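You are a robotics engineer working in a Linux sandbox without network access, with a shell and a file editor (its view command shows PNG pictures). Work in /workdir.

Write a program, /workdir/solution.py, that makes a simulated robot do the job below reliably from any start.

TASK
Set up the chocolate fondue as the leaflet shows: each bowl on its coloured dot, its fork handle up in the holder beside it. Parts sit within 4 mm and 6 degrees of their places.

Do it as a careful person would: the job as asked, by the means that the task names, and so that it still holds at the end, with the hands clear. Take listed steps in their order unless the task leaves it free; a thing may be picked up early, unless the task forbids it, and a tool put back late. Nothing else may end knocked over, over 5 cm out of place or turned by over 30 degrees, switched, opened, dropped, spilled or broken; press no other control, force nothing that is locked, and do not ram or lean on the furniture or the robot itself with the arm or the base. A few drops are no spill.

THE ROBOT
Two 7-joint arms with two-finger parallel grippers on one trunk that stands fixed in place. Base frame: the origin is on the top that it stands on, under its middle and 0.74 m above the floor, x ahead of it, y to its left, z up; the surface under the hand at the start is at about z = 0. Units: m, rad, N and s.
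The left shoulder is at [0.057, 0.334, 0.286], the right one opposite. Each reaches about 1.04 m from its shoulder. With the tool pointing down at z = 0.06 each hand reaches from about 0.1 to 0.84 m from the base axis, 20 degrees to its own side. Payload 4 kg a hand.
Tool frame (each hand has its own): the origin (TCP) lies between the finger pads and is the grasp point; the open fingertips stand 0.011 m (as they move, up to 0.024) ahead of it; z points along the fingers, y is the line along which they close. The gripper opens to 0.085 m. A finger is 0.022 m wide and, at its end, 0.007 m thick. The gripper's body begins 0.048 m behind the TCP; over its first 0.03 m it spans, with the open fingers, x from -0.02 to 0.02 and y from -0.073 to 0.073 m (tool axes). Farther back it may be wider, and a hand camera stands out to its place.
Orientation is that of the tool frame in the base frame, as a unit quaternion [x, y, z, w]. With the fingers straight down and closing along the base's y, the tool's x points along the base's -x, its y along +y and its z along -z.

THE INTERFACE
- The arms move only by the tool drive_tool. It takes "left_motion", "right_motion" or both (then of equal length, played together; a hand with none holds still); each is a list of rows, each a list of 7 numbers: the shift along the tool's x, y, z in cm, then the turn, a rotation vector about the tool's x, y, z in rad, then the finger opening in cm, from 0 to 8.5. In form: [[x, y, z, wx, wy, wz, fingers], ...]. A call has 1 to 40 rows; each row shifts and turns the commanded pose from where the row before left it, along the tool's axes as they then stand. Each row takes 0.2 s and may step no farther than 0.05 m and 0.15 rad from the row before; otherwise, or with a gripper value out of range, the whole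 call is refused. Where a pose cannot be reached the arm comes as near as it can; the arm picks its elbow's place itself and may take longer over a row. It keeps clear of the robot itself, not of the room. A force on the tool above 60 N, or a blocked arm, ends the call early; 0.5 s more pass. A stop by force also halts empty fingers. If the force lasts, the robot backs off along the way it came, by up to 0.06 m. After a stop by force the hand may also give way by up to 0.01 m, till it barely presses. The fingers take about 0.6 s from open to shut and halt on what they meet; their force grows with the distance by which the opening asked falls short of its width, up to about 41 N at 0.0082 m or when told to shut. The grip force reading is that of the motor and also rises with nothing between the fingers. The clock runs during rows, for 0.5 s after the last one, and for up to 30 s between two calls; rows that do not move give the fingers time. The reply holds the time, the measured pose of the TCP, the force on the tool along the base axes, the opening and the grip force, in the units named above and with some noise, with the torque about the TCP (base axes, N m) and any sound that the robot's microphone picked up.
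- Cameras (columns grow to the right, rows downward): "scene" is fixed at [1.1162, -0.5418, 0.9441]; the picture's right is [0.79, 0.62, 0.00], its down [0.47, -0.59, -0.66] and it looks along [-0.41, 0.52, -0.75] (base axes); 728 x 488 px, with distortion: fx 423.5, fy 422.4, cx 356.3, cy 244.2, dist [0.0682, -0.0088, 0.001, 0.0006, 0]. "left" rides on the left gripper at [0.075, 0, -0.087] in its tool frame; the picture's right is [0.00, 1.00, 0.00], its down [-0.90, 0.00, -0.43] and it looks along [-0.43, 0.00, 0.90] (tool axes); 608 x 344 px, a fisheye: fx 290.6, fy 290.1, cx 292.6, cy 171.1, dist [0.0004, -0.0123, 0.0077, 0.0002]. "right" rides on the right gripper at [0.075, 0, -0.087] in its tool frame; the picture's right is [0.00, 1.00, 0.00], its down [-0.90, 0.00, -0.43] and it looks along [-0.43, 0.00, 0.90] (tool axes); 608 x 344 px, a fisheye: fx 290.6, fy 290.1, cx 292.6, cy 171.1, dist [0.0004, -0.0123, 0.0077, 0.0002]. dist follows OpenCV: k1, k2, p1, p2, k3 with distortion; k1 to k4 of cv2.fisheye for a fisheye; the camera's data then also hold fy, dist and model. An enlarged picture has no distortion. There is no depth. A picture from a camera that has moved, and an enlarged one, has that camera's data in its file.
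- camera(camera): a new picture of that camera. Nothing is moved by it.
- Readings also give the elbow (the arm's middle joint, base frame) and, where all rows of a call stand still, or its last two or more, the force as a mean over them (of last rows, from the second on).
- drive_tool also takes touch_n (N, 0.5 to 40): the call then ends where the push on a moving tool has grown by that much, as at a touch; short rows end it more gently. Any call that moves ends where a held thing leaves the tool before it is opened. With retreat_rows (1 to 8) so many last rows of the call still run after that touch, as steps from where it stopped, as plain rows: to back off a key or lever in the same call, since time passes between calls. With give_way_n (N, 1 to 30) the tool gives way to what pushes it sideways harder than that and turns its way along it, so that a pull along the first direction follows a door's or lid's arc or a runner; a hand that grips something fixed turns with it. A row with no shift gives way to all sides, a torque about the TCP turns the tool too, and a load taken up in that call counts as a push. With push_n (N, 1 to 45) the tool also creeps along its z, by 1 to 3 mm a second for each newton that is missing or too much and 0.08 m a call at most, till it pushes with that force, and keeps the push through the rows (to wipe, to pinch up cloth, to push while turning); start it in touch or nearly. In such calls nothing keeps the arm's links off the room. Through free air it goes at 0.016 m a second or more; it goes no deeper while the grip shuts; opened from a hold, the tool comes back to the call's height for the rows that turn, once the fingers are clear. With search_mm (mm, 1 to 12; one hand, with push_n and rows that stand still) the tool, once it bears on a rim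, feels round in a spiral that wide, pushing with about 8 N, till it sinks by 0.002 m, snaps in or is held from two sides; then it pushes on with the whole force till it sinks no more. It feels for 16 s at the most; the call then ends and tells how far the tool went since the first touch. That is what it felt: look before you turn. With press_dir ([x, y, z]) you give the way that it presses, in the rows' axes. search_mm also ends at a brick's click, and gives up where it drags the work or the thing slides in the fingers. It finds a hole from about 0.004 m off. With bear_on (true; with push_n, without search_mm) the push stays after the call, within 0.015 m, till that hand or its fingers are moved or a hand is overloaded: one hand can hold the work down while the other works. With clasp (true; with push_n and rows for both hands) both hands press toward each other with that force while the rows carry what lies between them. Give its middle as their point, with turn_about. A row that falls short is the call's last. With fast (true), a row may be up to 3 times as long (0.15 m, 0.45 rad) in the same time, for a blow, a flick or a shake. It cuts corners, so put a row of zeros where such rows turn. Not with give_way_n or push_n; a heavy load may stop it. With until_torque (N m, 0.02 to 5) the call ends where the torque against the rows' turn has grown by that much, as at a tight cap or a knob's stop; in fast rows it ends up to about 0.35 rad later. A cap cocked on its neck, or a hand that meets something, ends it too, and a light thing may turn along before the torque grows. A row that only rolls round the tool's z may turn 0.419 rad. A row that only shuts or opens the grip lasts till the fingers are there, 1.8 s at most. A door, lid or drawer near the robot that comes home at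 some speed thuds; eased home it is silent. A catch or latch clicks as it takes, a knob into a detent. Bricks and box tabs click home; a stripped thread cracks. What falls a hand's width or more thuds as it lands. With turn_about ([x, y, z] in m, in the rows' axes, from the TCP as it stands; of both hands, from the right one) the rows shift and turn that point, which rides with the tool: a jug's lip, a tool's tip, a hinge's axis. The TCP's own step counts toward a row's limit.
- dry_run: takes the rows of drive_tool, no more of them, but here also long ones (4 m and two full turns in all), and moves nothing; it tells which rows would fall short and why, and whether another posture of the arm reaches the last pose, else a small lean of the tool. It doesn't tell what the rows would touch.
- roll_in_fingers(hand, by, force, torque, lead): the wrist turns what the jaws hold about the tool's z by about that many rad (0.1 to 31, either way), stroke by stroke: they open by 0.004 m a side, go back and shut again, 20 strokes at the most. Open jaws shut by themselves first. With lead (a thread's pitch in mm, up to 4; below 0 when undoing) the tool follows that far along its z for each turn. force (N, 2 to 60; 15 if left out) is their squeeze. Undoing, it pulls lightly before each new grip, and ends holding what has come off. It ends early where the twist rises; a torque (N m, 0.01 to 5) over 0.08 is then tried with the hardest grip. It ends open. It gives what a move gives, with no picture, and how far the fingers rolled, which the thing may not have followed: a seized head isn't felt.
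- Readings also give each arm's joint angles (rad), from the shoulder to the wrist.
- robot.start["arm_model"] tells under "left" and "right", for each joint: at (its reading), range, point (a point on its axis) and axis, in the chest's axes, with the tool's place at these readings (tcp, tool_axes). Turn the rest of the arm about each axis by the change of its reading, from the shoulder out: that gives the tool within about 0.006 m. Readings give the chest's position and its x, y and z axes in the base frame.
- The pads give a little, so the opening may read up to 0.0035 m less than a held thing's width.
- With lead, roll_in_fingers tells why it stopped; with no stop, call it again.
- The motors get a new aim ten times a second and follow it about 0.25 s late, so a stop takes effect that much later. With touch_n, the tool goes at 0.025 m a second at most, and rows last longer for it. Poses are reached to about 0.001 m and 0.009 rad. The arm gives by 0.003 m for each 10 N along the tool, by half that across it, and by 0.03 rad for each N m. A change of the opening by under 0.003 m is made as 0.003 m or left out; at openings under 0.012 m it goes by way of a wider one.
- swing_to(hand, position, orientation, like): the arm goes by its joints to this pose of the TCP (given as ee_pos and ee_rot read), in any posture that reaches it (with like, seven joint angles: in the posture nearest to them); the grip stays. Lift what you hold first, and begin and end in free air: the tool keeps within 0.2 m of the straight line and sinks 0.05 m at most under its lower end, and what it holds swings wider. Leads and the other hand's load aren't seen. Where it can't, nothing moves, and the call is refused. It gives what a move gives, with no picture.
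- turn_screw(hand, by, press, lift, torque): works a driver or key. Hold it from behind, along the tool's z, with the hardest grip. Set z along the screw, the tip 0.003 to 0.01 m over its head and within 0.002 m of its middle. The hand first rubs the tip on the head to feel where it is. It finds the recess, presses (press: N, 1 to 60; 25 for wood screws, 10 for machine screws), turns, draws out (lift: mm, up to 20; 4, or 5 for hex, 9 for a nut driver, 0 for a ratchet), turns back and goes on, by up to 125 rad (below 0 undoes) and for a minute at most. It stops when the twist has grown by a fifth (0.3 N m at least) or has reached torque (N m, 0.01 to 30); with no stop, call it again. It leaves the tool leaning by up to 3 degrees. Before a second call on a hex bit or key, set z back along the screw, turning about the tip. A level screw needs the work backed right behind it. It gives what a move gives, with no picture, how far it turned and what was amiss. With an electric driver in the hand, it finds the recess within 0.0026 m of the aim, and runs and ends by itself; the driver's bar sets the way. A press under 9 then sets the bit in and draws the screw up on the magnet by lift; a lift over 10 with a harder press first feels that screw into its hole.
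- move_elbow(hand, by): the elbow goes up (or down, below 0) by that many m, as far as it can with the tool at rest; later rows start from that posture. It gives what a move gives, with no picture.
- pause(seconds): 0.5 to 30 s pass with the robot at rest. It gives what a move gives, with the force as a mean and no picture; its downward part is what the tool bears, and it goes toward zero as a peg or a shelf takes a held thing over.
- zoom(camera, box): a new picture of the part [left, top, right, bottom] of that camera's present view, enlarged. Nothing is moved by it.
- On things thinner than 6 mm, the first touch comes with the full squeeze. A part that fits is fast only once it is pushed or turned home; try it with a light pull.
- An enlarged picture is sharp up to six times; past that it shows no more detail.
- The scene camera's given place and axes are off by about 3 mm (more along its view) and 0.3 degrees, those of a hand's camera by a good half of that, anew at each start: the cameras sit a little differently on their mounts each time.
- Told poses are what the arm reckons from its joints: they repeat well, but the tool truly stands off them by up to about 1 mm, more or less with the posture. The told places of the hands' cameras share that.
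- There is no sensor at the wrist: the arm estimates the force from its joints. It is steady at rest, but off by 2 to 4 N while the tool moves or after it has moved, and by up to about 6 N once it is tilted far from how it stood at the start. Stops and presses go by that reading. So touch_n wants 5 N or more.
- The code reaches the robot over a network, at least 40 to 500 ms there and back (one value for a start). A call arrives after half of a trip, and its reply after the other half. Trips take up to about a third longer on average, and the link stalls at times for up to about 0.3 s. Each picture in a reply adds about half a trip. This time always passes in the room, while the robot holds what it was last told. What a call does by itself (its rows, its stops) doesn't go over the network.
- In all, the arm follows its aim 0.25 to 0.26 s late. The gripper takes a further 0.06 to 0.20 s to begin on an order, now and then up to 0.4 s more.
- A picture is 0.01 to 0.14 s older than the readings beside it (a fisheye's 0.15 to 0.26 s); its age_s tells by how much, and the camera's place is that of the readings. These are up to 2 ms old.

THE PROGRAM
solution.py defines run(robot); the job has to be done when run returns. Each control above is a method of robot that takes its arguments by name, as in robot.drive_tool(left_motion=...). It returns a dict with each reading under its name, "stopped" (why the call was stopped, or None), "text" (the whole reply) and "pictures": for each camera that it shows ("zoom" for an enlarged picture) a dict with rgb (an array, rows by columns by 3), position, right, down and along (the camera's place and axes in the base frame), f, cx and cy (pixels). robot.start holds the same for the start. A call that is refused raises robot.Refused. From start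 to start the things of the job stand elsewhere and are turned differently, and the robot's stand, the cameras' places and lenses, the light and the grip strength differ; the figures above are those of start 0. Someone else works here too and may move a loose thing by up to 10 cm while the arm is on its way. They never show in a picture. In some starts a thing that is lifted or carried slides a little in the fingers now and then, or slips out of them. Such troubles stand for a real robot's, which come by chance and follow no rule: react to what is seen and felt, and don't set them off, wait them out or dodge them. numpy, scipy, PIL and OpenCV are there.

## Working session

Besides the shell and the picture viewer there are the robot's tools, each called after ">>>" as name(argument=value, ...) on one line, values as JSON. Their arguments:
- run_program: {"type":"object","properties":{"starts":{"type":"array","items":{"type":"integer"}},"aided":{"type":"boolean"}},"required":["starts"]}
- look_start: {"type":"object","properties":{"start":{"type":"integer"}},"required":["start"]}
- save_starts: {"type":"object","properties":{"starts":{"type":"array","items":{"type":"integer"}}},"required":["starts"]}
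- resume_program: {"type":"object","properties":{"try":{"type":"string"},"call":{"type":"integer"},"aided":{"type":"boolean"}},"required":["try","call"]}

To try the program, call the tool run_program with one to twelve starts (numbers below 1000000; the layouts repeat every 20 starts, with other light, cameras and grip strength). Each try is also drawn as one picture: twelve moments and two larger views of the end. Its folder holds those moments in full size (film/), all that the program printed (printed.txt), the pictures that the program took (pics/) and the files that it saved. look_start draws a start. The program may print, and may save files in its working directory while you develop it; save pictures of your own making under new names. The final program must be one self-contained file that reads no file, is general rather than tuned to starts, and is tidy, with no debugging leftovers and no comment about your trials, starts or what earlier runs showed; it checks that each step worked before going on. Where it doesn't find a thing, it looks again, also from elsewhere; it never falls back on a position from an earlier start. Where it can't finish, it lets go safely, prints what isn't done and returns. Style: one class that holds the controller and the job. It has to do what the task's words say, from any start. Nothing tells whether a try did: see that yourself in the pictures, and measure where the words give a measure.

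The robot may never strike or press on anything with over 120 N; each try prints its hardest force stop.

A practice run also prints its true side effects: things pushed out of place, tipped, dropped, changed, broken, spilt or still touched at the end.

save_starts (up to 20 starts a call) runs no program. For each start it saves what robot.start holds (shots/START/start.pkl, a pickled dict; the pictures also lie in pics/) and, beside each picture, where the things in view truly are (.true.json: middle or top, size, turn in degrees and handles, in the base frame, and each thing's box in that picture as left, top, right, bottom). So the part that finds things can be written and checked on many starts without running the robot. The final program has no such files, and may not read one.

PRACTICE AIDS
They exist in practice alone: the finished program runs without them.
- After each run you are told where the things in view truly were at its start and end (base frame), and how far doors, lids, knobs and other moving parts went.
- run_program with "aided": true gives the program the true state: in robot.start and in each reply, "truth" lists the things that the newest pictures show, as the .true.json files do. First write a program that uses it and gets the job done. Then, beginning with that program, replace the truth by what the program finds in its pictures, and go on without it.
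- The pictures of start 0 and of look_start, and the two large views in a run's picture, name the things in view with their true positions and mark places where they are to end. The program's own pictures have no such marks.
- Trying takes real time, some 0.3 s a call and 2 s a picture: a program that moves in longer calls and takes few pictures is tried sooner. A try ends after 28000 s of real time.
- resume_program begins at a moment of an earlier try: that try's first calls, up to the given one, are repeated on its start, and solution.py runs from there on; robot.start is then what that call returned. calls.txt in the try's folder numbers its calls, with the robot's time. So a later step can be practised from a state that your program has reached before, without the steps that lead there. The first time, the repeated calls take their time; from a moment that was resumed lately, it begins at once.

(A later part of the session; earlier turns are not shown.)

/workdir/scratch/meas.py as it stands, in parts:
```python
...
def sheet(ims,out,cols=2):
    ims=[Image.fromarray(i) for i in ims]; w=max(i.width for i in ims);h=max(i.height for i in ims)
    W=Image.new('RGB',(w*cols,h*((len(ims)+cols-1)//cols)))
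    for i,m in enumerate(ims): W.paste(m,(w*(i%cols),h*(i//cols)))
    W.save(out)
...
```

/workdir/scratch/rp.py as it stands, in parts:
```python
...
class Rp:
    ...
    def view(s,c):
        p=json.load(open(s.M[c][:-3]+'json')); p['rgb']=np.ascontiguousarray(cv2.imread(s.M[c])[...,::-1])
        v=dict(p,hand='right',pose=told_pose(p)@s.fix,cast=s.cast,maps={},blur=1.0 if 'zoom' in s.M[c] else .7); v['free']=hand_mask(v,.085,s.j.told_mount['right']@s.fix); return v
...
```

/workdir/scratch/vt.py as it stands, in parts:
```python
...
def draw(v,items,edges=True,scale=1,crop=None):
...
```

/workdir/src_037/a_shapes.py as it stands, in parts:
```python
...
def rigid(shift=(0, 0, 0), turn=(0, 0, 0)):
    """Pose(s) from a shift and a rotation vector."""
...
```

```bash
cd /workdir; cat src/c_body.py; cat scratch/dev.py; cat scratch/vt.py; cat scratch/score.py
```

```text
# ---------------------------------------------------------------- the robot's body

def fingertip(width):
    """How far the fingertips stand ahead of the TCP at an opening."""
    return 0.024 - 0.013 * (max(width - 0.01, 0) / 0.075) ** 2


def hand_blocks(width):
    """Corner points of the pieces of the gripper that its own camera sees, in the tool's axes."""
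    half, tip = width / 2 / MM, fingertip(width) / MM
    joint = (58 + 0.2 * half, -62 - 0.5 * half)
    pieces = [(11.5, [(half, tip), (half + 7.5, tip), (half, tip - 39), (half + 7.5, tip - 39)]),
              (8.0, [(half + 7, tip - 6), (half + 15, tip - 6), (half + 7, tip - 39), (half + 15, tip - 39)]),
              (15.0, [(half + 3, tip - 37), (half + 34, tip - 37), (half + 34, tip - 55), (half + 3, tip - 52)]),
              (20.0, [(half + 1.5, tip - 40), (half + 14, tip - 37), (20, -76), (7, -76)]),
              (15.0, [(half + 17, tip - 46), (half + 34, tip - 42), (joint[0] + 9, joint[1]), (joint[0] - 12, joint[1])]),
              (16.0, [(0, -47), (24, -47), (42, -75), (0, -75)])]
    return [np.array([[x, side * y, z] for x in (-deep, deep) for y, z in corners]) * MM
            for deep, corners in pieces for side in (-1, 1)]


def hand_mask(view, width, mount):
    """Which pixels of a hand camera's picture the gripper leaves free."""
    hidden = np.zeros(view["rgb"].shape[:2], np.uint8)
    for block in hand_blocks(width):
        corners = np.clip(pixels(view, apply(invert(mount), block)), -3000, 3000).astype(np.int32)
        cv2.fillConvexPoly(hidden, cv2.convexHull(corners), 1)
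    return cv2.dilate(hidden, np.ones((5, 5), np.uint8)) == 0


def hand_boxes(width):
    """The gripper as boxes in the tool's axes, in millimetres."""
    half, tip = width / 2 / MM, fingertip(width) / MM
    joint = -74 - 0.5 * half
    fingers = [(half + 3.6, tip - 19.5, 11, 3.6, 19.5), (half + 10.5, tip - 23, 8, 3.7, 16),
               (half + 18.5, tip - 46, 15, 15.5, 9), (50 + 0.25 * half, (joint + tip - 44) / 2, 16, 16, (tip - 44 - joint) / 2)]
    return np.array([(0, side * y, z, *sizes) for y, z, *sizes in fingers for side in (-1, 1)]
                    + [(0, 0, -66, 20, 40, 18), (0, 0, -108, 36, 40, 30), (-42, 0, -98, 12, 19, 19),
                       (66, 0, -96, 32, 22, 16), (20, 0, -150, 59, 42, 13)], float)


def box_balls(boxes):
    """Balls (centre and radius) that fill boxes."""
    balls = []
    for centre, half in zip(boxes[:, :3], boxes[:, 3:]):
        r = half.min()
        ticks = [np.linspace(r - h, h - r, int(np.ceil(1.3 * (h - r) / r)) + 1) for h in half]
        for places, radius in ((ticks, r), ([(0.15 * r - h, h - 0.15 * r) for h in half], 0.15 * r)):
            points = centre + np.stack(np.meshgrid(*places), -1).reshape(-1, 3)
            balls.append(np.c_[points, np.full(len(points), radius)])
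    return np.vstack(balls)


def hand_balls(width):
    """Balls that fill the gripper and the wrist behind it."""
    return np.vstack([box_balls(hand_boxes(width)), np.c_[rod(-205, -325, 5), np.full(5, 45)]]) * MM


def tube_balls(tubes):
    """Balls that line the outside of tubes."""
    balls = []
    for x, y, _, outer, low, high in tubes:
        r = min(outer, (high - low) / 2, 8 * MM)
        for z in np.linspace(low + r, high - r, int(np.ceil((high - low - 2 * r) / max(1.5 * r, 6 * MM))) + 1):
            points = circle(outer - r, z, int(4 * (outer - r) / r) + 1, x, y)
            balls.append(np.c_[points, np.full(len(points), r)])
    return np.vstack(balls)


def gaps(solids, points, most=0.07):
    """The distance of points from the nearest of the solids, each a shape and its pose; below 0 inside."""
    flat = points.reshape(-1, 3)
    least = np.full(len(flat), most)
    for solid, pose in solids:
        local = apply(invert(pose), flat)
        near = np.flatnonzero(((local > solid["low"] - most) & (local < solid["high"] + most)).all(1))
        local = local[near]
        beyond = [abs(local - box[:3]) - box[3:] for box in solid["boxes"]]
        for x, y, inner, outer, low, high in solid["tubes"]:
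            r = np.hypot(local[:, 0] - x, local[:, 1] - y)
            beyond.append(np.stack([np.maximum(r - outer, inner - r) if inner else r - outer,
                                    np.maximum(local[:, 2] - high, low - local[:, 2])], 1))
        for out in beyond:
            least[near] = np.minimum(least[near], length(np.maximum(out, 0)) + np.minimum(out.max(1), 0))
    return least.reshape(points.shape[:-1])


def make_arm(model, chest):
    """An arm's joints in the base frame, each as a twist, from the robot's own model."""
    points, axes = apply(chest, np.array(model["point"])), np.array(model["axis"]) @ chest[:3, :3].T
    axes /= length(axes)[:, None]
    twists = np.zeros((7, 4, 4))
    twists[:, :3, :3] = np.cross(np.eye(3), axes[:, None])
    twists[:, :3, 3] = np.cross(points, axes)
    return dict(at=np.array(model["at"]), limits=np.array(model["range"]), points=points, axes=axes, twists=twists,
                tool=chest @ axes_pose(model["tcp"], model["tool_axes"]))


def forward(arm, angles):
    """The tool's pose and the joints' points and axes, for rows of joint angles."""
    turns = (angles - arm["at"])[..., None, None]
    steps = np.eye(4) + np.sin(turns) * arm["twists"] + (1 - np.cos(turns)) * (arm["twists"] @ arm["twists"])
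    for joint in range(1, 7):
        steps[:, joint] = steps[:, joint - 1] @ steps[:, joint]
    points = np.einsum("njab,jb->nja", steps[..., :3, :3], arm["points"]) + steps[..., :3, 3]
    return steps[:, 6] @ arm["tool"], points, np.einsum("njab,jb->nja", steps[..., :3, :3], arm["axes"])


def least_change(slopes, miss):
    """The smallest step of the joints toward closing a miss."""
    square = slopes.transpose(0, 2, 1) @ slopes + 1e-5 * np.eye(miss.shape[1])
    step = (slopes @ np.linalg.solve(square, miss[..., None]))[..., 0]
    return step * 0.5 / np.maximum(length(step), 0.5)[:, None]


def approach(arm, angles, pose):
    """One step of rows of joint angles toward a tool pose, and how far off they were."""
    tool, points, axes = forward(arm, angles)
    slopes = np.concatenate([np.cross(axes, tool[:, None, :3, 3] - points), 0.3 * axes], 2)
    miss = np.c_[pose[..., :3, 3] - tool[:, :3, 3], 0.3 * turn_of(pose @ invert(tool))]
    return angles + least_change(slopes, miss), length(miss)


def follow(arm, angles, path, spare=0.1):
    """The joint angles along a path of tool poses; None if the arm cannot follow with so much to spare."""
    angles, trail = np.array([angles], float), []
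    least = min(slack(arm, angles)[0] - 0.02, spare)
    for pose in path:
        for _ in range(3):
            angles, miss = approach(arm, angles, pose)
        if miss[0] > 2 * MM or slack(arm, angles)[0] < least:
            return None
        trail.append(angles[0])
    return np.array(trail)


def postures(arm, pose):
    """The easiest joint angles that reach a tool pose, for each of the wrist's two ways."""
    angles = np.array([[0, 0.8, elbow, 1.5, twist, bend, roll] for elbow in (-0.5, 0.5) for twist in (-1.3, 0, 1.3)
                       for bend in (-1.3, 1.3) for roll in (-1.8, 0, 1.8)])
    for _ in range(18):
        angles, miss = approach(arm, wrap(angles), pose)
    angles = angles[(miss < MM) & (slack(arm, angles) > 0.1) & (angles[:, 1] > 0) & (strain(angles) < 1)]
    angles = angles[np.argsort(strain(angles))]
    return angles[np.sort(np.unique(angles[:, 5] > 0, return_index=True)[1])]


def strain(angles):
    """Over 1 where the elbow has dropped far to a side, or the wrist is near an end of its travel."""
    return (abs(angles[..., [2, 4, 5, 6]]) / [1.15, 2.3, 1.85, 2.75]).max(-1)


def slack(arm, angles):
    """How far joint angles are from the nearest limit; a straight elbow counts as one."""
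    room = np.minimum(angles - arm["limits"][:, 0], arm["limits"][:, 1] - angles).min(1)
    return np.minimum(room, angles[:, 3] - 0.2)


def links(arm, angles):
    """The arm's corners from its foot to the gripper, and points along it from the middle of the upper arm on."""
    tool, points, _ = forward(arm, angles)
    points[:, 0, 2], points[:, 6] = 0, tool[:, :3, 3] - 0.18 * tool[:, :3, 2]
    corners, shares = points[:, [0, 1, 2, 3, 5, 6]], np.linspace(0, 1, 7)[:, None, None, None]
    return corners, np.concatenate(corners[:, 2:-1] * (1 - shares) + corners[:, 3:] * shares, 1)


def drawn_back(poses):
    """Where a tool goes after letting go: back along its fingers if it is level, else up."""
    level = poses[..., 2:3, 2:3] > -0.5
    return np.where(level, poses @ along(2, -0.03), along(2, 0.045) @ poses)


def eased(size):
    """The shares of a way, so many rows long, that are done after each row, with a gentle start and end."""
    rows = np.arange(int(np.ceil(size + 1.8)) if size > 0.3 else 1)
    steps = np.minimum(0.3 + 0.5 * np.minimum(rows, rows[::-1]), 1)
    return np.cumsum(steps) / steps.sum()


def stretch(a, b, pace, long_way=False):
    """Tool poses, one a row, straight from a to b; the tool may spin the long way round."""
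    leans = [lean_of(pose[:3, 2]) for pose in (a, b)]
    first, last = (turn_of(rigid(turn=-lean) @ pose @ DOWN)[2] for lean, pose in zip(leans, (a, b)))
    spin = wrap(last - first)
    spin -= 2 * np.pi * np.sign(spin) * long_way
    shift = b[:3, 3] - a[:3, 3]
    shares = eased(max(length(shift) / pace, (abs(spin) + length(leans[1] - leans[0])) / min(0.14, 5 * pace)))[:, None]
    leaned = rigid(a[:3, 3] + shares * shift, leans[0] + shares * (leans[1] - leans[0]))
    return leaned @ about(2, first + shares[:, 0] * spin) @ DOWN


def swing(arm, angles, posture):
    """Joint angles in a few steps to a posture. Shoulder and elbow keep the TCP near a straight line meanwhile."""
    steps = np.linspace(angles, posture, int(abs(posture - angles).max() / 0.6) + 2)
    line = np.linspace(*forward(arm, steps[[0, -1]])[0][:, :3, 3], len(steps))
    for _ in range(8):
        tool, points, axes = forward(arm, steps)
        slopes = np.cross(axes, tool[:, None, :3, 3] - points) * np.array([1, 1, 0, 1, 0, 0, 0])[:, None]
        steps += least_change(slopes, line - tool[:, :3, 3])
        steps[1:-1, 3] = np.clip(steps[1:-1, 3], 0.4, 2.3)
    return steps[1:]


def is_swing(stage):
    return stage.ndim == 2


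def trace(arm, angles, way):
    """The joint angles along a way, whose stages are tool poses or a swing; None if the arm cannot take it."""
    trail = angles[None]
    for stage in way:
        if is_swing(stage):
            more = np.concatenate(np.linspace(np.vstack([trail[-1:], stage[:-1]]), stage, 8, axis=1)[:, 1:])
        else:
            more = follow(arm, trail[-1], stage)
        if more is None:
            return None
        trail = np.vstack([trail, more])
    return trail
import pickle, time, traceback, copy
STOP_AFTER=None; ONLY=None; DROPS=[]; RND=[None]
LOG=open('log.txt','w'); VIEWS=[]; MEAS=[]; TRUTH={}; NOW=[0]; CALLS=[0]; T0=time.time()
def log(*a): print('%6.1f #%d'%(NOW[0],CALLS[0]),*a,file=LOG,flush=True)
def r_(x,n=1): return np.round(np.asarray(x,float),n).tolist()
class Spy:
    def __init__(s,r): s.r=r; s.start=r.start; s.Refused=r.Refused
    def __getattr__(s,k):
        def f(**kw):
            CALLS[0]+=1
            try: rep=getattr(s.r,k)(**kw)
            except s.r.Refused as e: log('REFUSED',k,str(e)[:200]); CALLS[0]-=0; raise
            NOW[0]=rep.get('time_s',NOW[0])
            if rep.get('truth'): TRUTH['last']=rep['truth']
            if rep.get('stopped'): log('   stopped:',rep['stopped'][:110])
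            for l in rep['text'].split('\n'):
                if any(w in l for w in ('sound','heard','thud','short','microphone')): log('   TEXT',l[:200])
            s.last=rep; return rep
        return f
def truth_err(name,pose):
    key={'board':'fondue board','tealight':'tealight','ring':'pot ring','pot':'fondue pot'}.get(name) or ('black leg' if 'leg' in name else name.replace(' bowl',' dip bowl').replace(' fork',' fondue fork'))
    sh=SHAPES[name]; c=apply(pose,((sh['low']+sh['high'])/2)[None])[0]
    ts=[t for t in TRUTH.get('last',[]) if key in t['name']]
    if not ts: return ''
    t=min(ts,key=lambda t:length(np.array(t['centre'])-c)); return 'err%s tilt %s'%(r_((c-t['centre'])*1000),t['tilt'])
def wrapm(name,after=None,before=None):
    f=getattr(Fondue,name)
    def g(self,*a,**k):
        if before: before(self,*a,**k)
        t=time.process_time(); r=f(self,*a,**k)
        if after: after(self,r,time.process_time()-t,*a,**k)
        return r
    setattr(Fondue,name,g)
def _pic(self,v,dt,hand,*a,**k):
    v['id']=len(VIEWS); d={k:x for k,x in v.items() if k not in('maps','free')}; d.update(width=self.width[hand],mount=self.mount[hand],tool=dict(self.tool),truth=TRUTH.get('last'),call=CALLS[0]); VIEWS.append(d)
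wrapm('picture',_pic)
def _meas(self,r,dt,name,views,guess,spread,pivot=None):
    d=invert(guess)@r['pose']; MEAS.append(dict(name=name,views=[v['id'] for v in views],guess=guess,spread=spread,pivot=pivot,result=r,pose=dict(self.pose)))
    log('  m%d'%(len(MEAS)-1),name,[v['id'] for v in views],'e%.2f p%.2f s%.2f'%(r['edge'],r['paint'],r['shown']),'d',r_((r['pose'][:3,3]-guess[:3,3])*1000),r_(np.degrees(turn_of(r['pose']@invert(guess)))),truth_err(name,r['pose']))
wrapm('measure',_meas)
wrapm('spot',lambda self,r,dt,name,*a,**k: log(' spot',name,r,'%.1fs'%dt,r and r_(self.pose[name][:3,3]*1000)))
wrapm('calibrate',lambda self,r,dt,h: log('calib',h,r_((invert(self.told_mount[h])@self.mount[h])[:3,3]*1000,2),r_(np.degrees(turn_of(invert(self.told_mount[h])@self.mount[h])),2),r_(self.pose['board'][:3,3]*1000),r_(np.degrees(turn_of(self.pose['board'])),2)))
def _drive(self,r,dt,h,path,**k):
    e=path[-1]@invert(self.tool[h]); log('   drive',h[0],len(path),k or '',r_(self.tool[h][:3,3]*1000,0),'err',r_((self.tool[h][:3,3]-path[-1][:3,3])*1000),'%.3f'%length(turn_of(e)),'w%.1f'%(self.width[h]*1000),'F',self.robot.last[h+'_contact_force'],r_(self.angles[h]) if len(path)>14 and not k else '')
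wrapm('drive',_drive)
wrapm('swing_through',lambda self,r,dt,h,st: log('   swing',h[0],len(st),r_(self.tool[h][:3,3]*1000,0),r_(self.angles[h]),'off %.2f'%abs(self.angles[h]-st[-1]).max()))
wrapm('raise_elbow',lambda self,r,dt,h: log('   elbow',h,r_(self.angles[h],2)))
wrapm('plan_pick',lambda self,r,dt,h,n,room,most: log(' plan',h,n,room,most,'%.1fs'%dt,r and r[:2]))
for _n in ('install','find','put','check','take','set_down','stand_fork','right_fork','review','step_aside'): wrapm(_n,None,(lambda _n: lambda self,*a: log(_n.upper(),*[x for x in a if isinstance(x,str)]))(_n))
wrapm('is_placed',lambda self,r,dt,n: self.misfit(n)[0]<.02 and log(' placed',n,r,'%.1fmm %.1fdeg'%(self.misfit(n)[0]*1000,np.degrees(self.misfit(n)[1])),true_fit(n,self)))
def true_fit(name,job):
    key={'tealight':'tealight','ring':'pot ring','pot':'fondue pot'}.get(name) or ('black leg' if 'leg' in name else name.replace(' bowl',' dip bowl').replace(' fork',' fondue fork'))
    c=apply(job.place_of(name)[0],np.array([[0,0,SHAPES[name]['high'][2]/2]]))[0]
    ts=[t for t in TRUTH.get('last',[]) if key in t['name']]
    if not ts: return ''
    t=min(ts,key=lambda t:length(np.array(t['centre'])-c)); return 'TRUE %.1fmm %sdeg'%(1000*length(t['centre']-c),t['tilt'])
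_go=Fondue.go
def _drop_go(self,hand,way):
    name=self.held[hand]
    if name not in DROPS: return _go(self,hand,way)
    DROPS.remove(name)
    if RND[0] is None: RND[0]=np.random.default_rng(int(self.robot.start['pictures']['scene']['rgb'].sum()))
    rnd=RND[0]; w=np.array([len(s)*(4 if is_swing(s) else 1) for s in way],float); k=rnd.choice(len(way),p=w/w.sum()); st=way[k]; i=rnd.integers(len(st))+1
    if LATE and name not in FORKS: k=len(way)-1; st=way[k]; i=rnd.integers(int(len(st)*.55),len(st))+1
    _go(self,hand,way[:k]); wide=min(self.width[hand]+.012,.085)
    if is_swing(st): self.swing_through(hand,st[:i]); rows=[[0,0,0,0,0,0,100*wide]]
    else:
        path=st[:i]; steps=invert(np.concatenate([self.tool[hand][None],path[:-1]]))@path
        rows=np.c_[100*steps[:,:3,3],turn_of(steps),np.full(len(path),100*self.opening[hand])]; rows[-2:,6]=100*wide
        if LATE and 'leg' in name and len(rows)>4: a=rnd.uniform(0,6.3); rows[-5:-3,3:6]=[.09*np.cos(a),.09*np.sin(a),0]
        rows=rows.tolist()
    self.note(self.robot.drive_tool(**{hand+'_motion':rows+[[0,0,0,0,0,0,100*wide]]*2})); self.opening[hand]=wide
    self.pose[name],self.held[hand]=self.held_pose(hand),None; self.missed.add(name)
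    self.robot.pause(seconds=2); rep=self.robot.camera(camera='scene')
    key={'tealight':'tealight','ring':'pot ring','pot':'fondue pot'}.get(name) or ('black leg' if 'leg' in name else name.replace(' bowl',' dip bowl').replace(' fork',' fondue fork'))
    log('DROP',name,'from',r_(middle_of(SHAPES[name],self.pose[name])*1000,0),'to',[(r_(np.array(t['centre'])*1000,0),t['tilt']) for t in rep.get('truth',[]) if key in t['name']])
    raise RuntimeError(f"the {name} was dropped")
Fondue.go=_drop_go
QUIET=False; LATE=False
_print=print
def print(*a,**k):
    if 'file' in k or not QUIET or str(a[0])[0] in 'NT': _print(*a,**k)
    if 'file' not in k: log('PRINT',*a)
def run(robot):
    job=Fondue(Spy(robot))
    try:
        if STOP_AFTER=='ready': job.get_ready()
        else:
            if ONLY:
                for n in list(PARTS):
                    if not any(o in n for o in ONLY): PARTS[n]['needs']=['never']
            job.work()
    except Exception: print(traceback.format_exc()[-900:])
    finally:
        for v in VIEWS: v['rgb']=cv2.imencode('.png',v['rgb'])[1]
        pickle.dump(dict(views=VIEWS,meas=MEAS,pose=job.pose),open('dev.pkl','wb')); log('real',time.time()-T0,'cpu',time.process_time())
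import sys,time,pickle,glob; sys.path.insert(0,'/workdir/scratch')
from meas import sheet
exec(''.join(open(f'/workdir/src/{n}.py').read() for n in ['a_shapes','b_vision','c_body','d_parts','e_job']))
def loadrun(n,s='*'):
    D=pickle.load(open(glob.glob(f'/workdir/runs/{n:03d}_start{s}/dev.pkl')[0],'rb'))
    for v in D['views']:
        v['rgb']=cv2.imdecode(v['rgb'],1); v['maps']={}; v['free']=hand_mask(v,v['width'],v['mount'])
    return D
def draw(v,items,edges=True,scale=1,crop=None):
    im=v['rgb'].copy(); im[~v['free']]=im[~v['free']]//2+np.array([0,0,70],'u1')
    if scale!=1: im=cv2.resize(im,None,fx=scale,fy=scale,interpolation=cv2.INTER_AREA if scale<1 else cv2.INTER_CUBIC)
    if edges:
        d=(edges_of(v)[0].data[:,:2]+.5)*scale-.5; d=np.clip(np.rint(d).astype(int),0,np.array(im.shape[1::-1])-1); im[d[:,1],d[:,0]]=(255,255,255)
    for sh,pose in items:
        _,u,a,s,f=outline(sh,v,(invert(v['pose'])@pose)[None])
        for q in u[0][f[0]]:
            if abs(q).max()<3000: cv2.circle(im,tuple(np.rint((q+.5)*scale-.5).astype(int)),1,(255,0,255),-1)
    if crop: im=im[int(crop[1]*scale):int(crop[3]*scale),int(crop[0]*scale):int(crop[2]*scale)]
    return im
def show(n,r,frame=np.eye(4)):
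    P=invert(frame)@r['pose']; print(n,np.round(P[:3,3]*1000,2),np.round(np.degrees(turn_of(P)),2),'e%.2f p%.2f s%.2f'%(r['edge'],r['paint'],r['shown']))
def mshow(D,ids,out='/workdir/scratch/a.png',cols=3,edges=False,scale=1):
    ims=[]
    for i in ids:
        m=D['meas'][i]
        for k in m['views']: ims.append(draw(D['views'][k],[(SHAPES[m['name']],m['result']['pose'])],edges,scale))
    sheet(ims,out,min(cols,len(ims)))
def ortho(v,frame,z,half,s):
    g=np.arange(-half,half,s); X=np.stack(np.broadcast_arrays(g[:,None],g[None,:],z),-1).reshape(-1,3)
    u=pixels(v,apply(invert(v['pose'])@frame,X)).reshape(len(g),len(g),2).astype('f4')
    im=cv2.remap(v['rgb'],u[...,0],u[...,1],cv2.INTER_CUBIC)
    for k in np.arange(-.2,.21,.02):
        x=int(round((k+half)/s))
        if 0<=x<len(g): col=(255,0,0) if abs(k)<1e-6 else (0,255,255) if abs(round(k*100))==10 else (0,120,255); im[::5,x]=col; im[x,::5]=col
    return im
def dims(pairs,build,A,B,top=5,sig=.5):
    """pairs: (view,pose); build(a,b)->shape rows"""
    S=np.zeros((len(A),len(B)))
    for i,a in enumerate(A):
        for j,b in enumerate(B):
            rows=build(a,b); sh=make_shape(edges=[rows] if rows.shape[1]==12 else [np.zeros((0,12))],walls=[rows] if rows.shape[1]==5 else [],spots=[],tubes=[(0,0,0,1,0,1)])
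            tot=n=0
            for v,p in pairs:
                _,u,ang,sc,f=outline(sh,v,(invert(v['pose'])@p)[None]); ok=cells(v,u)[2]&f
                if not ok.any(): continue
                t=edges_of(v)[0]; q=t.data[t.query(edge_key(u[ok],ang[ok]))[1]]; nrm=np.stack([np.cos(ang[ok]),np.sin(ang[ok])],-1)
                off=((q[:,:2]-u[ok])*nrm).sum(1); good=(length(q[:,:2]-u[ok])<2.5)&(length(q[:,2:]-edge_key(u[ok],ang[ok])[:,2:])<2.5)
                tot+=(np.exp(-.5*(off/sig)**2)*good).sum(); n+=ok.sum()
            S[i,j]=tot/max(n,1)
    from scipy.ndimage import maximum_filter
    m=(S==maximum_filter(S,5)); idx=np.argwhere(m); idx=idx[np.argsort(-S[m])][:top]
    return [(round(float(A[i]),2),round(float(B[j]),2),round(S[i,j],2)) for i,j in idx]
"""lines: start  bx by yaw  then red,green,yellow,blue: bowl x y fork x y (mm)"""
import sys,numpy as np
D=np.array([(40,-112),(76,-70),(-40,-112),(-76,-70),(-40,112),(-76,70),(40,112),(76,70)])@[1,1j]
for l in sys.stdin:
    a=list(map(float,l.split()))
    if not a: continue
    p=np.reshape(a[4:],(-1,2))@[1,1j]-complex(*a[1:3]); y=np.radians(a[3]-90)
    fit=np.angle((p[::2]*D[::2].conj()).sum()*np.exp(-1j*y)); 
    e=abs(p-D*np.exp(1j*y)); e2=abs(p-D*np.exp(1j*(y+np.clip(fit,-.0087,.0087))))
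    print(int(a[0]),'bowls',e2[::2].round(1),'forks',e[1::2].round(1),'with yaw from bowls',e2[1::2].round(1))
```

```bash
cd /workdir/scratch; sed -n '818,828p' ../runs/037_start515/calls.txt | cut -c1-400; cat > t3.py <<'E'
from rp import *
r=Rp('037_start515',15,rigid([.58,-.01,0])); j=r.j; B=r.board
ims=[draw(r.view(c),[],False,1) for c in (799,801,803,817,820,822,824,826,859)]
sheet(ims,'a.png',3)
E
OMP_NUM_THREADS=1 python3 t3.py
```

```text
818 1841.2 s drive_tool
819 1844.3 s drive_tool
820 1844.5 s camera
821 1847.8 s drive_tool
822 1847.9 s camera
823 1854.1 s drive_tool
824 1854.3 s camera
825 1857.8 s drive_tool
826 1858.0 s camera
827 1866.2 s drive_tool
828 1869.3 s drive_tool
```

View /workdir/scratch/a.png

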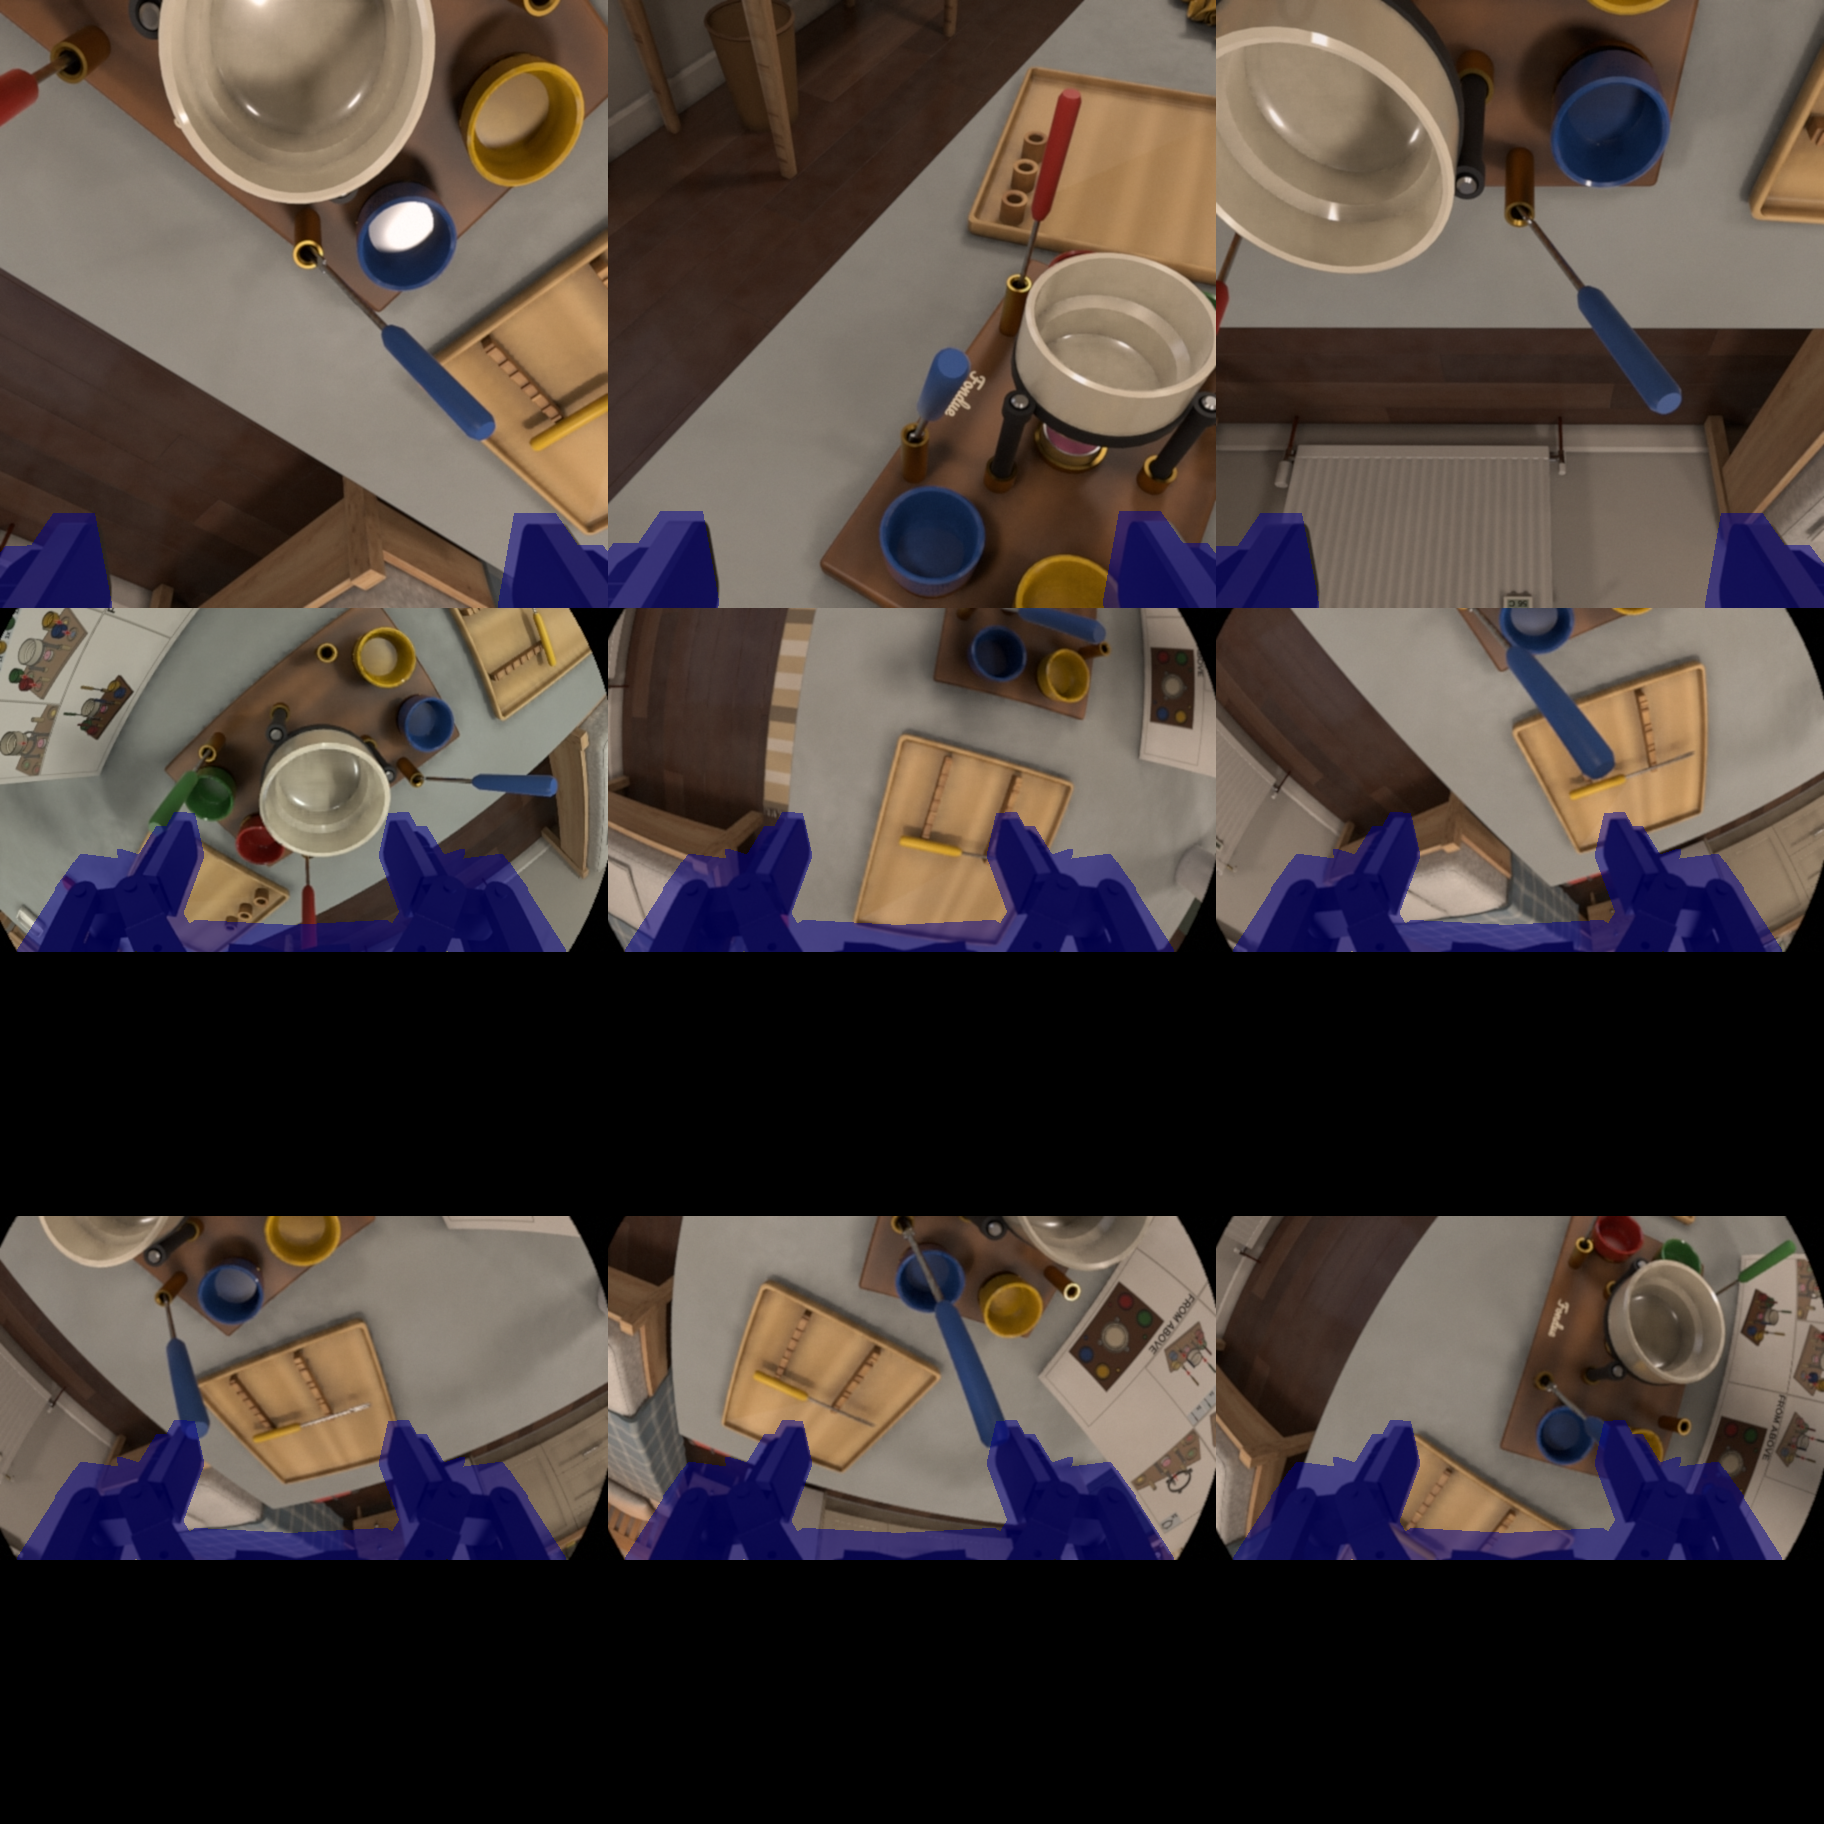

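```bash
cd /workdir; nproc; free -g | head -2; ls runs/*/dev.pkl | sed 's/runs\///;s/_start/ /;s/\/dev.pkl//' | awk '{a[$1]=a[$1]" "$2} END{for(k in a) print k":"a[k]}' | sort | tail -16; cat scratch/sub.py; sed -n 1,200p scratch/kin.py
```

```text
2
               total        used        free      shared  buff/cache   available
Mem:               3           0           3           0           0           3
007: 0
025: 7
026: 18 19
027: 100 122 144 165 23 28
030: 201 206 209 210 212 213 214 215 216 217
031: 23 28 300 302 307 311 318 319 43 48
032: 0 14 19 23 4 9
033: 1 11 12 17 28 6
034: 1 10 12 13 17 2 28 5
036: 10 12 13 16 18 28 5 7
def sub(f,*prs):
    f='/workdir/src/'+f+'.py' if '/' not in f else f
    s=open(f).read()
    for a,b in zip(prs[::2],prs[1::2]):
        assert s.count(a)==1,(s.count(a),a)
        s=s.replace(a,b)
    open(f,'w').write(s)
def between(f,a,b,new):
    f='/workdir/src/'+f+'.py'; s=open(f).read(); i=s.index(a); j=s.index(b,i+1) if b else len(s); open(f,'w').write(s[:i]+new+s[j:])
"""kinematic dry harness: python3 kin.py START [v]"""
import sys,json,pickle,time
exec(''.join(open(f'/workdir/src/{n}.py').read() for n in ['a_shapes','b_vision','c_body','d_parts','e_job']))
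def layout(n):
    T=json.load(open(f'/workdir/shots/{n}/pics/000_scene.true.json'))['things']; P={}; k=0
    for t in T:
        nm=t['name']; c=np.array(t['centre']); yaw=np.radians(t['yaw']-90); z=t['foot_top_z'][0]
        if 'board' in nm: P['board']=rigid([*c[:2],0],[0,0,yaw])
        elif 'leg' in nm: k+=1; P[f'leg {k}']=rigid([*c[:2],z]); ly=yaw
        elif 'tealight' in nm: P['tealight']=rigid([*c[:2],z])
        elif 'ring' in nm: P['ring']=rigid([*c[:2],z],[0,0,yaw])@along(0,0.0073)
        elif 'fondue pot' in nm: P['pot']=rigid([*c[:2],z])
        elif 'bowl' in nm: P[nm.split()[0]+' bowl']=rigid([*c[:2],z])
        elif 'fondue fork' in nm: P[nm.split()[0]+' fork']=rigid(c,[0,0,yaw])@about(1,np.pi/2)@along(2,-0.0855); fy=yaw
    P['pot tray']=rigid([*np.mean([P[f'leg {i}'][:2,3] for i in (1,2,3)],0),0],[0,0,ly])@rigid([-.0775,-.059,0])
    P['fork tray']=rigid([*np.mean([P[f][:2,3] for f in FORKS],0),0],[0,0,fy])@rigid([.088,.066,0])
    lf=[t for t in T if 'set leaflet' in t['name']]; rnd=np.random.default_rng(n+100*int(os.environ.get("SEED",0)))
    if lf and not os.environ.get("SEED"): F=rigid([*lf[0]['centre'][:2],0],[0,0,np.radians(lf[0]['yaw']-90)])
    else:
        b=P['board']; F=b@about(2,np.pi*(b[:3,0]@b[:3,3]<0))@rigid([rnd.uniform(-.28,-.235),rnd.uniform(-.1,.1) if n<20 else rnd.uniform(-.03,.03),0],[0,0,rnd.uniform(-.17,.17)])
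    P['leaflet']=F@along(0,.0965)@LEAFLET_REST
    return P
import os; TIPS=int(os.environ.get("TIPS",0))
class R:
    class Refused(Exception): pass
class Kin(Fondue):
    def __init__(s,n,verbose=False):
        r=R(); r.start=pickle.load(open(f'/workdir/shots/{n}/start.pkl','rb')); super().__init__(r); s.true=layout(n); s.rows=0; s.v=verbose; s.notes=[]; s.carried={}
        for h in HANDS: s.tool[h]=forward(s.arm[h],s.angles[h][None])[0][0]
    def log(s,*a):
        if s.v: print(*a)
    def drive(s,hand,path,**o):
        name=s.held[hand]; stop=None; t0=s.tool[hand]
        if name and o.get('touch_n'):
            E=path[-1]@s.grasp[name]; B=PARTS[name]['balls']; floor=s.place_of(name)[0][2,3] if length(E[:2,3]-s.place_of(name)[0][:2,3])<.01 else E[2,3]-(apply(E,B[:,:3])[:,2]-B[:,3]).min()
            low=(path@s.grasp[name])[:,2,3]<floor
            if low.any(): i=np.argmax(low); path=path[:i+1].copy(); path[-1,2,3]+=floor-(path[-1]@s.grasp[name])[2,3]; stop='touch'
        tr=follow(s.arm[hand],s.angles[hand],path,0.0); s.rows+=len(path)+3
        if tr is None: s.notes.append(f'CANNOT FOLLOW {hand} {name} {np.round(path[-1][:3,3],3)} {np.round(s.angles[hand],2)}'); tr=[s.angles[hand]]
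        s.angles[hand]=tr[-1]; s.tool[hand]=path[-1]
        s.width[hand]=s.opening[hand] if not name else PARTS[name]['width']
        if s.gripping and s.opening[hand]==PARTS[s.gripping]['squeeze']: s.width[hand]=PARTS[s.gripping]['width']
        st=apart(np.concatenate([t0[None],path[:-1]]),path)
        if st[0].max()>.05 or st[1].max()>.15: s.notes.append(f'STEP {st[0].max():.3f} {st[1].max():.3f}')
        if name and len(path)==1 and path[0][2,3]<t0[2,3]-.001: s.tool[hand]=t0
        if name: s.true[name]=s.held_pose(hand); s.carried[name]=max(s.carried.get(name,0),(path@s.grasp[name])[:,2,3].max())
        if len(path)>8: s.log('   drive',hand,len(path),np.round(path[-1][:3,3],3),np.round(tr[-1],1))
        return stop
    def swing_through(s,hand,steps):
        arm=s.arm[hand]; name=s.held[hand]; tr=trace(arm,s.angles[hand],[steps]); P=forward(arm,tr)[0]
        if slack(arm,steps).min()<0.05: s.notes.append('SWING LIMIT')
        s.rows+=5*(len(steps)*.85+abs(np.diff(tr,axis=0)).max(1).sum()/.36); s.angles[hand]=steps[-1]; s.tool[hand]=P[-1]; s.swings+=1
        if name: s.true[name]=s.held_pose(hand); s.carried[name]=max(s.carried.get(name,0),(P@s.grasp[name])[:,2,3].max())
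        s.log('   swing',hand,len(steps),np.round(P[::7,:3,3],2).tolist(),np.round(tr[-1],1))
    gripping=None; swings=0
    def take(s,name):
        s.gripping=name; s.log('PICK',name)
        try: return super().take(name)
        finally: s.gripping=None
    def raise_elbow(s,hand):
        if abs(s.angles[hand][2])<=.5: return
        arm=s.arm[hand]; q=s.angles[hand].copy()
        for _ in range(150):
            tool,pts,ax=(p[0] for p in forward(arm,q[None])); J=np.c_[np.cross(ax,tool[:3,3]-pts),.3*ax]; n=np.linalg.svd(J.T)[2][-1]
            dz=sum(n[j]*np.cross(ax[j],pts[3]-pts[j])[2] for j in range(3))
            if abs(dz)<.01: break
            t=follow(arm,q+.02*np.sign(dz)*n,s.tool[hand][None])
            if t is None: break
            q=t[-1]
        s.angles[hand]=q; s.rows+=10; s.log('   elbow',hand,np.round(q,1))
    def picture(s,hand,point=None,radius=None): return dict(hand=hand,pose=s.tool[hand]@s.mount[hand])
    def measure(s,name,views,guess,spread,pivot=None): return dict(pose=s.true[name],edge=.9,paint=.9,shown=.9,score=1.3,sides=2)
    def spot(s,name,views,point,astray=True):
        if abs(middle_of(SHAPES[name],s.true[name])-point)[:2].max()>.22: return False
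        if name=='board': s.move_board(s.true[name])
        s.pose[name]=s.true[name]; s.missed.discard(name); return 1.3
    def route(s,hand,goal,room=ROOM,most_strain=1.0):
        r=super().route(hand,goal,room,most_strain)
        if r is not None and room==ROOM and most_strain>1: s.notes.append(f'strained {hand} {s.held[hand]} {s.gripping}')
        if r is not None and room<ROOM: s.notes.append(f'tight {hand} {s.held[hand]} {s.gripping}')
        return r
    def take_way(s,hand,goals):
        r=super().take_way(hand,goals)
        if r is None: s.notes.append(f'noway {hand} {s.held[hand]} {len(goals)}')
        return r
    def tip(s,name):
        a=s.random.uniform(0,6.3); P=s.place_of(name)[0]; s.true[name]=P@about(2,a)@along(0,-.002)@about(1,.122) if s.rightings[name]<TIPS else P
    def stand_fork(s,hand,name,goal):
        super().stand_fork(hand,name,goal); s.tip(name); s.hands+='%d'%round(np.degrees(np.arctan2(*goal[1::-1,2])))
    def right_fork(s,name):
        s.log('RIGHT',name); h=super().right_fork(name); s.tip(name); s.hands+=h[0].upper(); return h
    def clearance(s,hand,poses,width=None,without=None): return super().clearance(hand,poses,width,without)
    def plan_pick(s,hand,name,room,most):
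        r=super().plan_pick(hand,name,room,most)
        if r and (not most or most>4): s.notes.append(f'costly {hand} {name} {r[1]}')
        return r
    def set_down(s,hand):
        s.hands+='_'; s.log('SETDOWN'); return super().set_down(hand)
    def put(s,hand,name):
        s.log('PUT',hand,name); s.hands=getattr(s,'hands','')+hand[0]; return super().put(hand,name)
def fit_mount(views,boards): return boards[0],np.eye(4)
def one(n,v=False):
    import io,contextlib
    t=time.time(); k=Kin(n,v); out=io.StringIO()
    with contextlib.redirect_stdout(sys.stdout if v else out): k.work()
    return f"{n} board {np.round(k.true['board'][:2,3],2)} {k.hands} sw {k.swings} sim {k.rows*.2:.0f}s cpu {time.time()-t:.0f}s top {[int(z*1000) for z in k.carried.values()]} {[l for l in out.getvalue().strip().splitlines() if "t stand in" not in l][-4:]} {k.notes[:8]}"
if __name__=='__main__':
    if len(sys.argv)>1: print(one(int(sys.argv[1]),len(sys.argv)>2))
    else:
        from multiprocessing import Pool
        for r in Pool().imap(one,[23,28]+[n for n in range(20) if n not in (3,8)]): print(r,flush=True)
```

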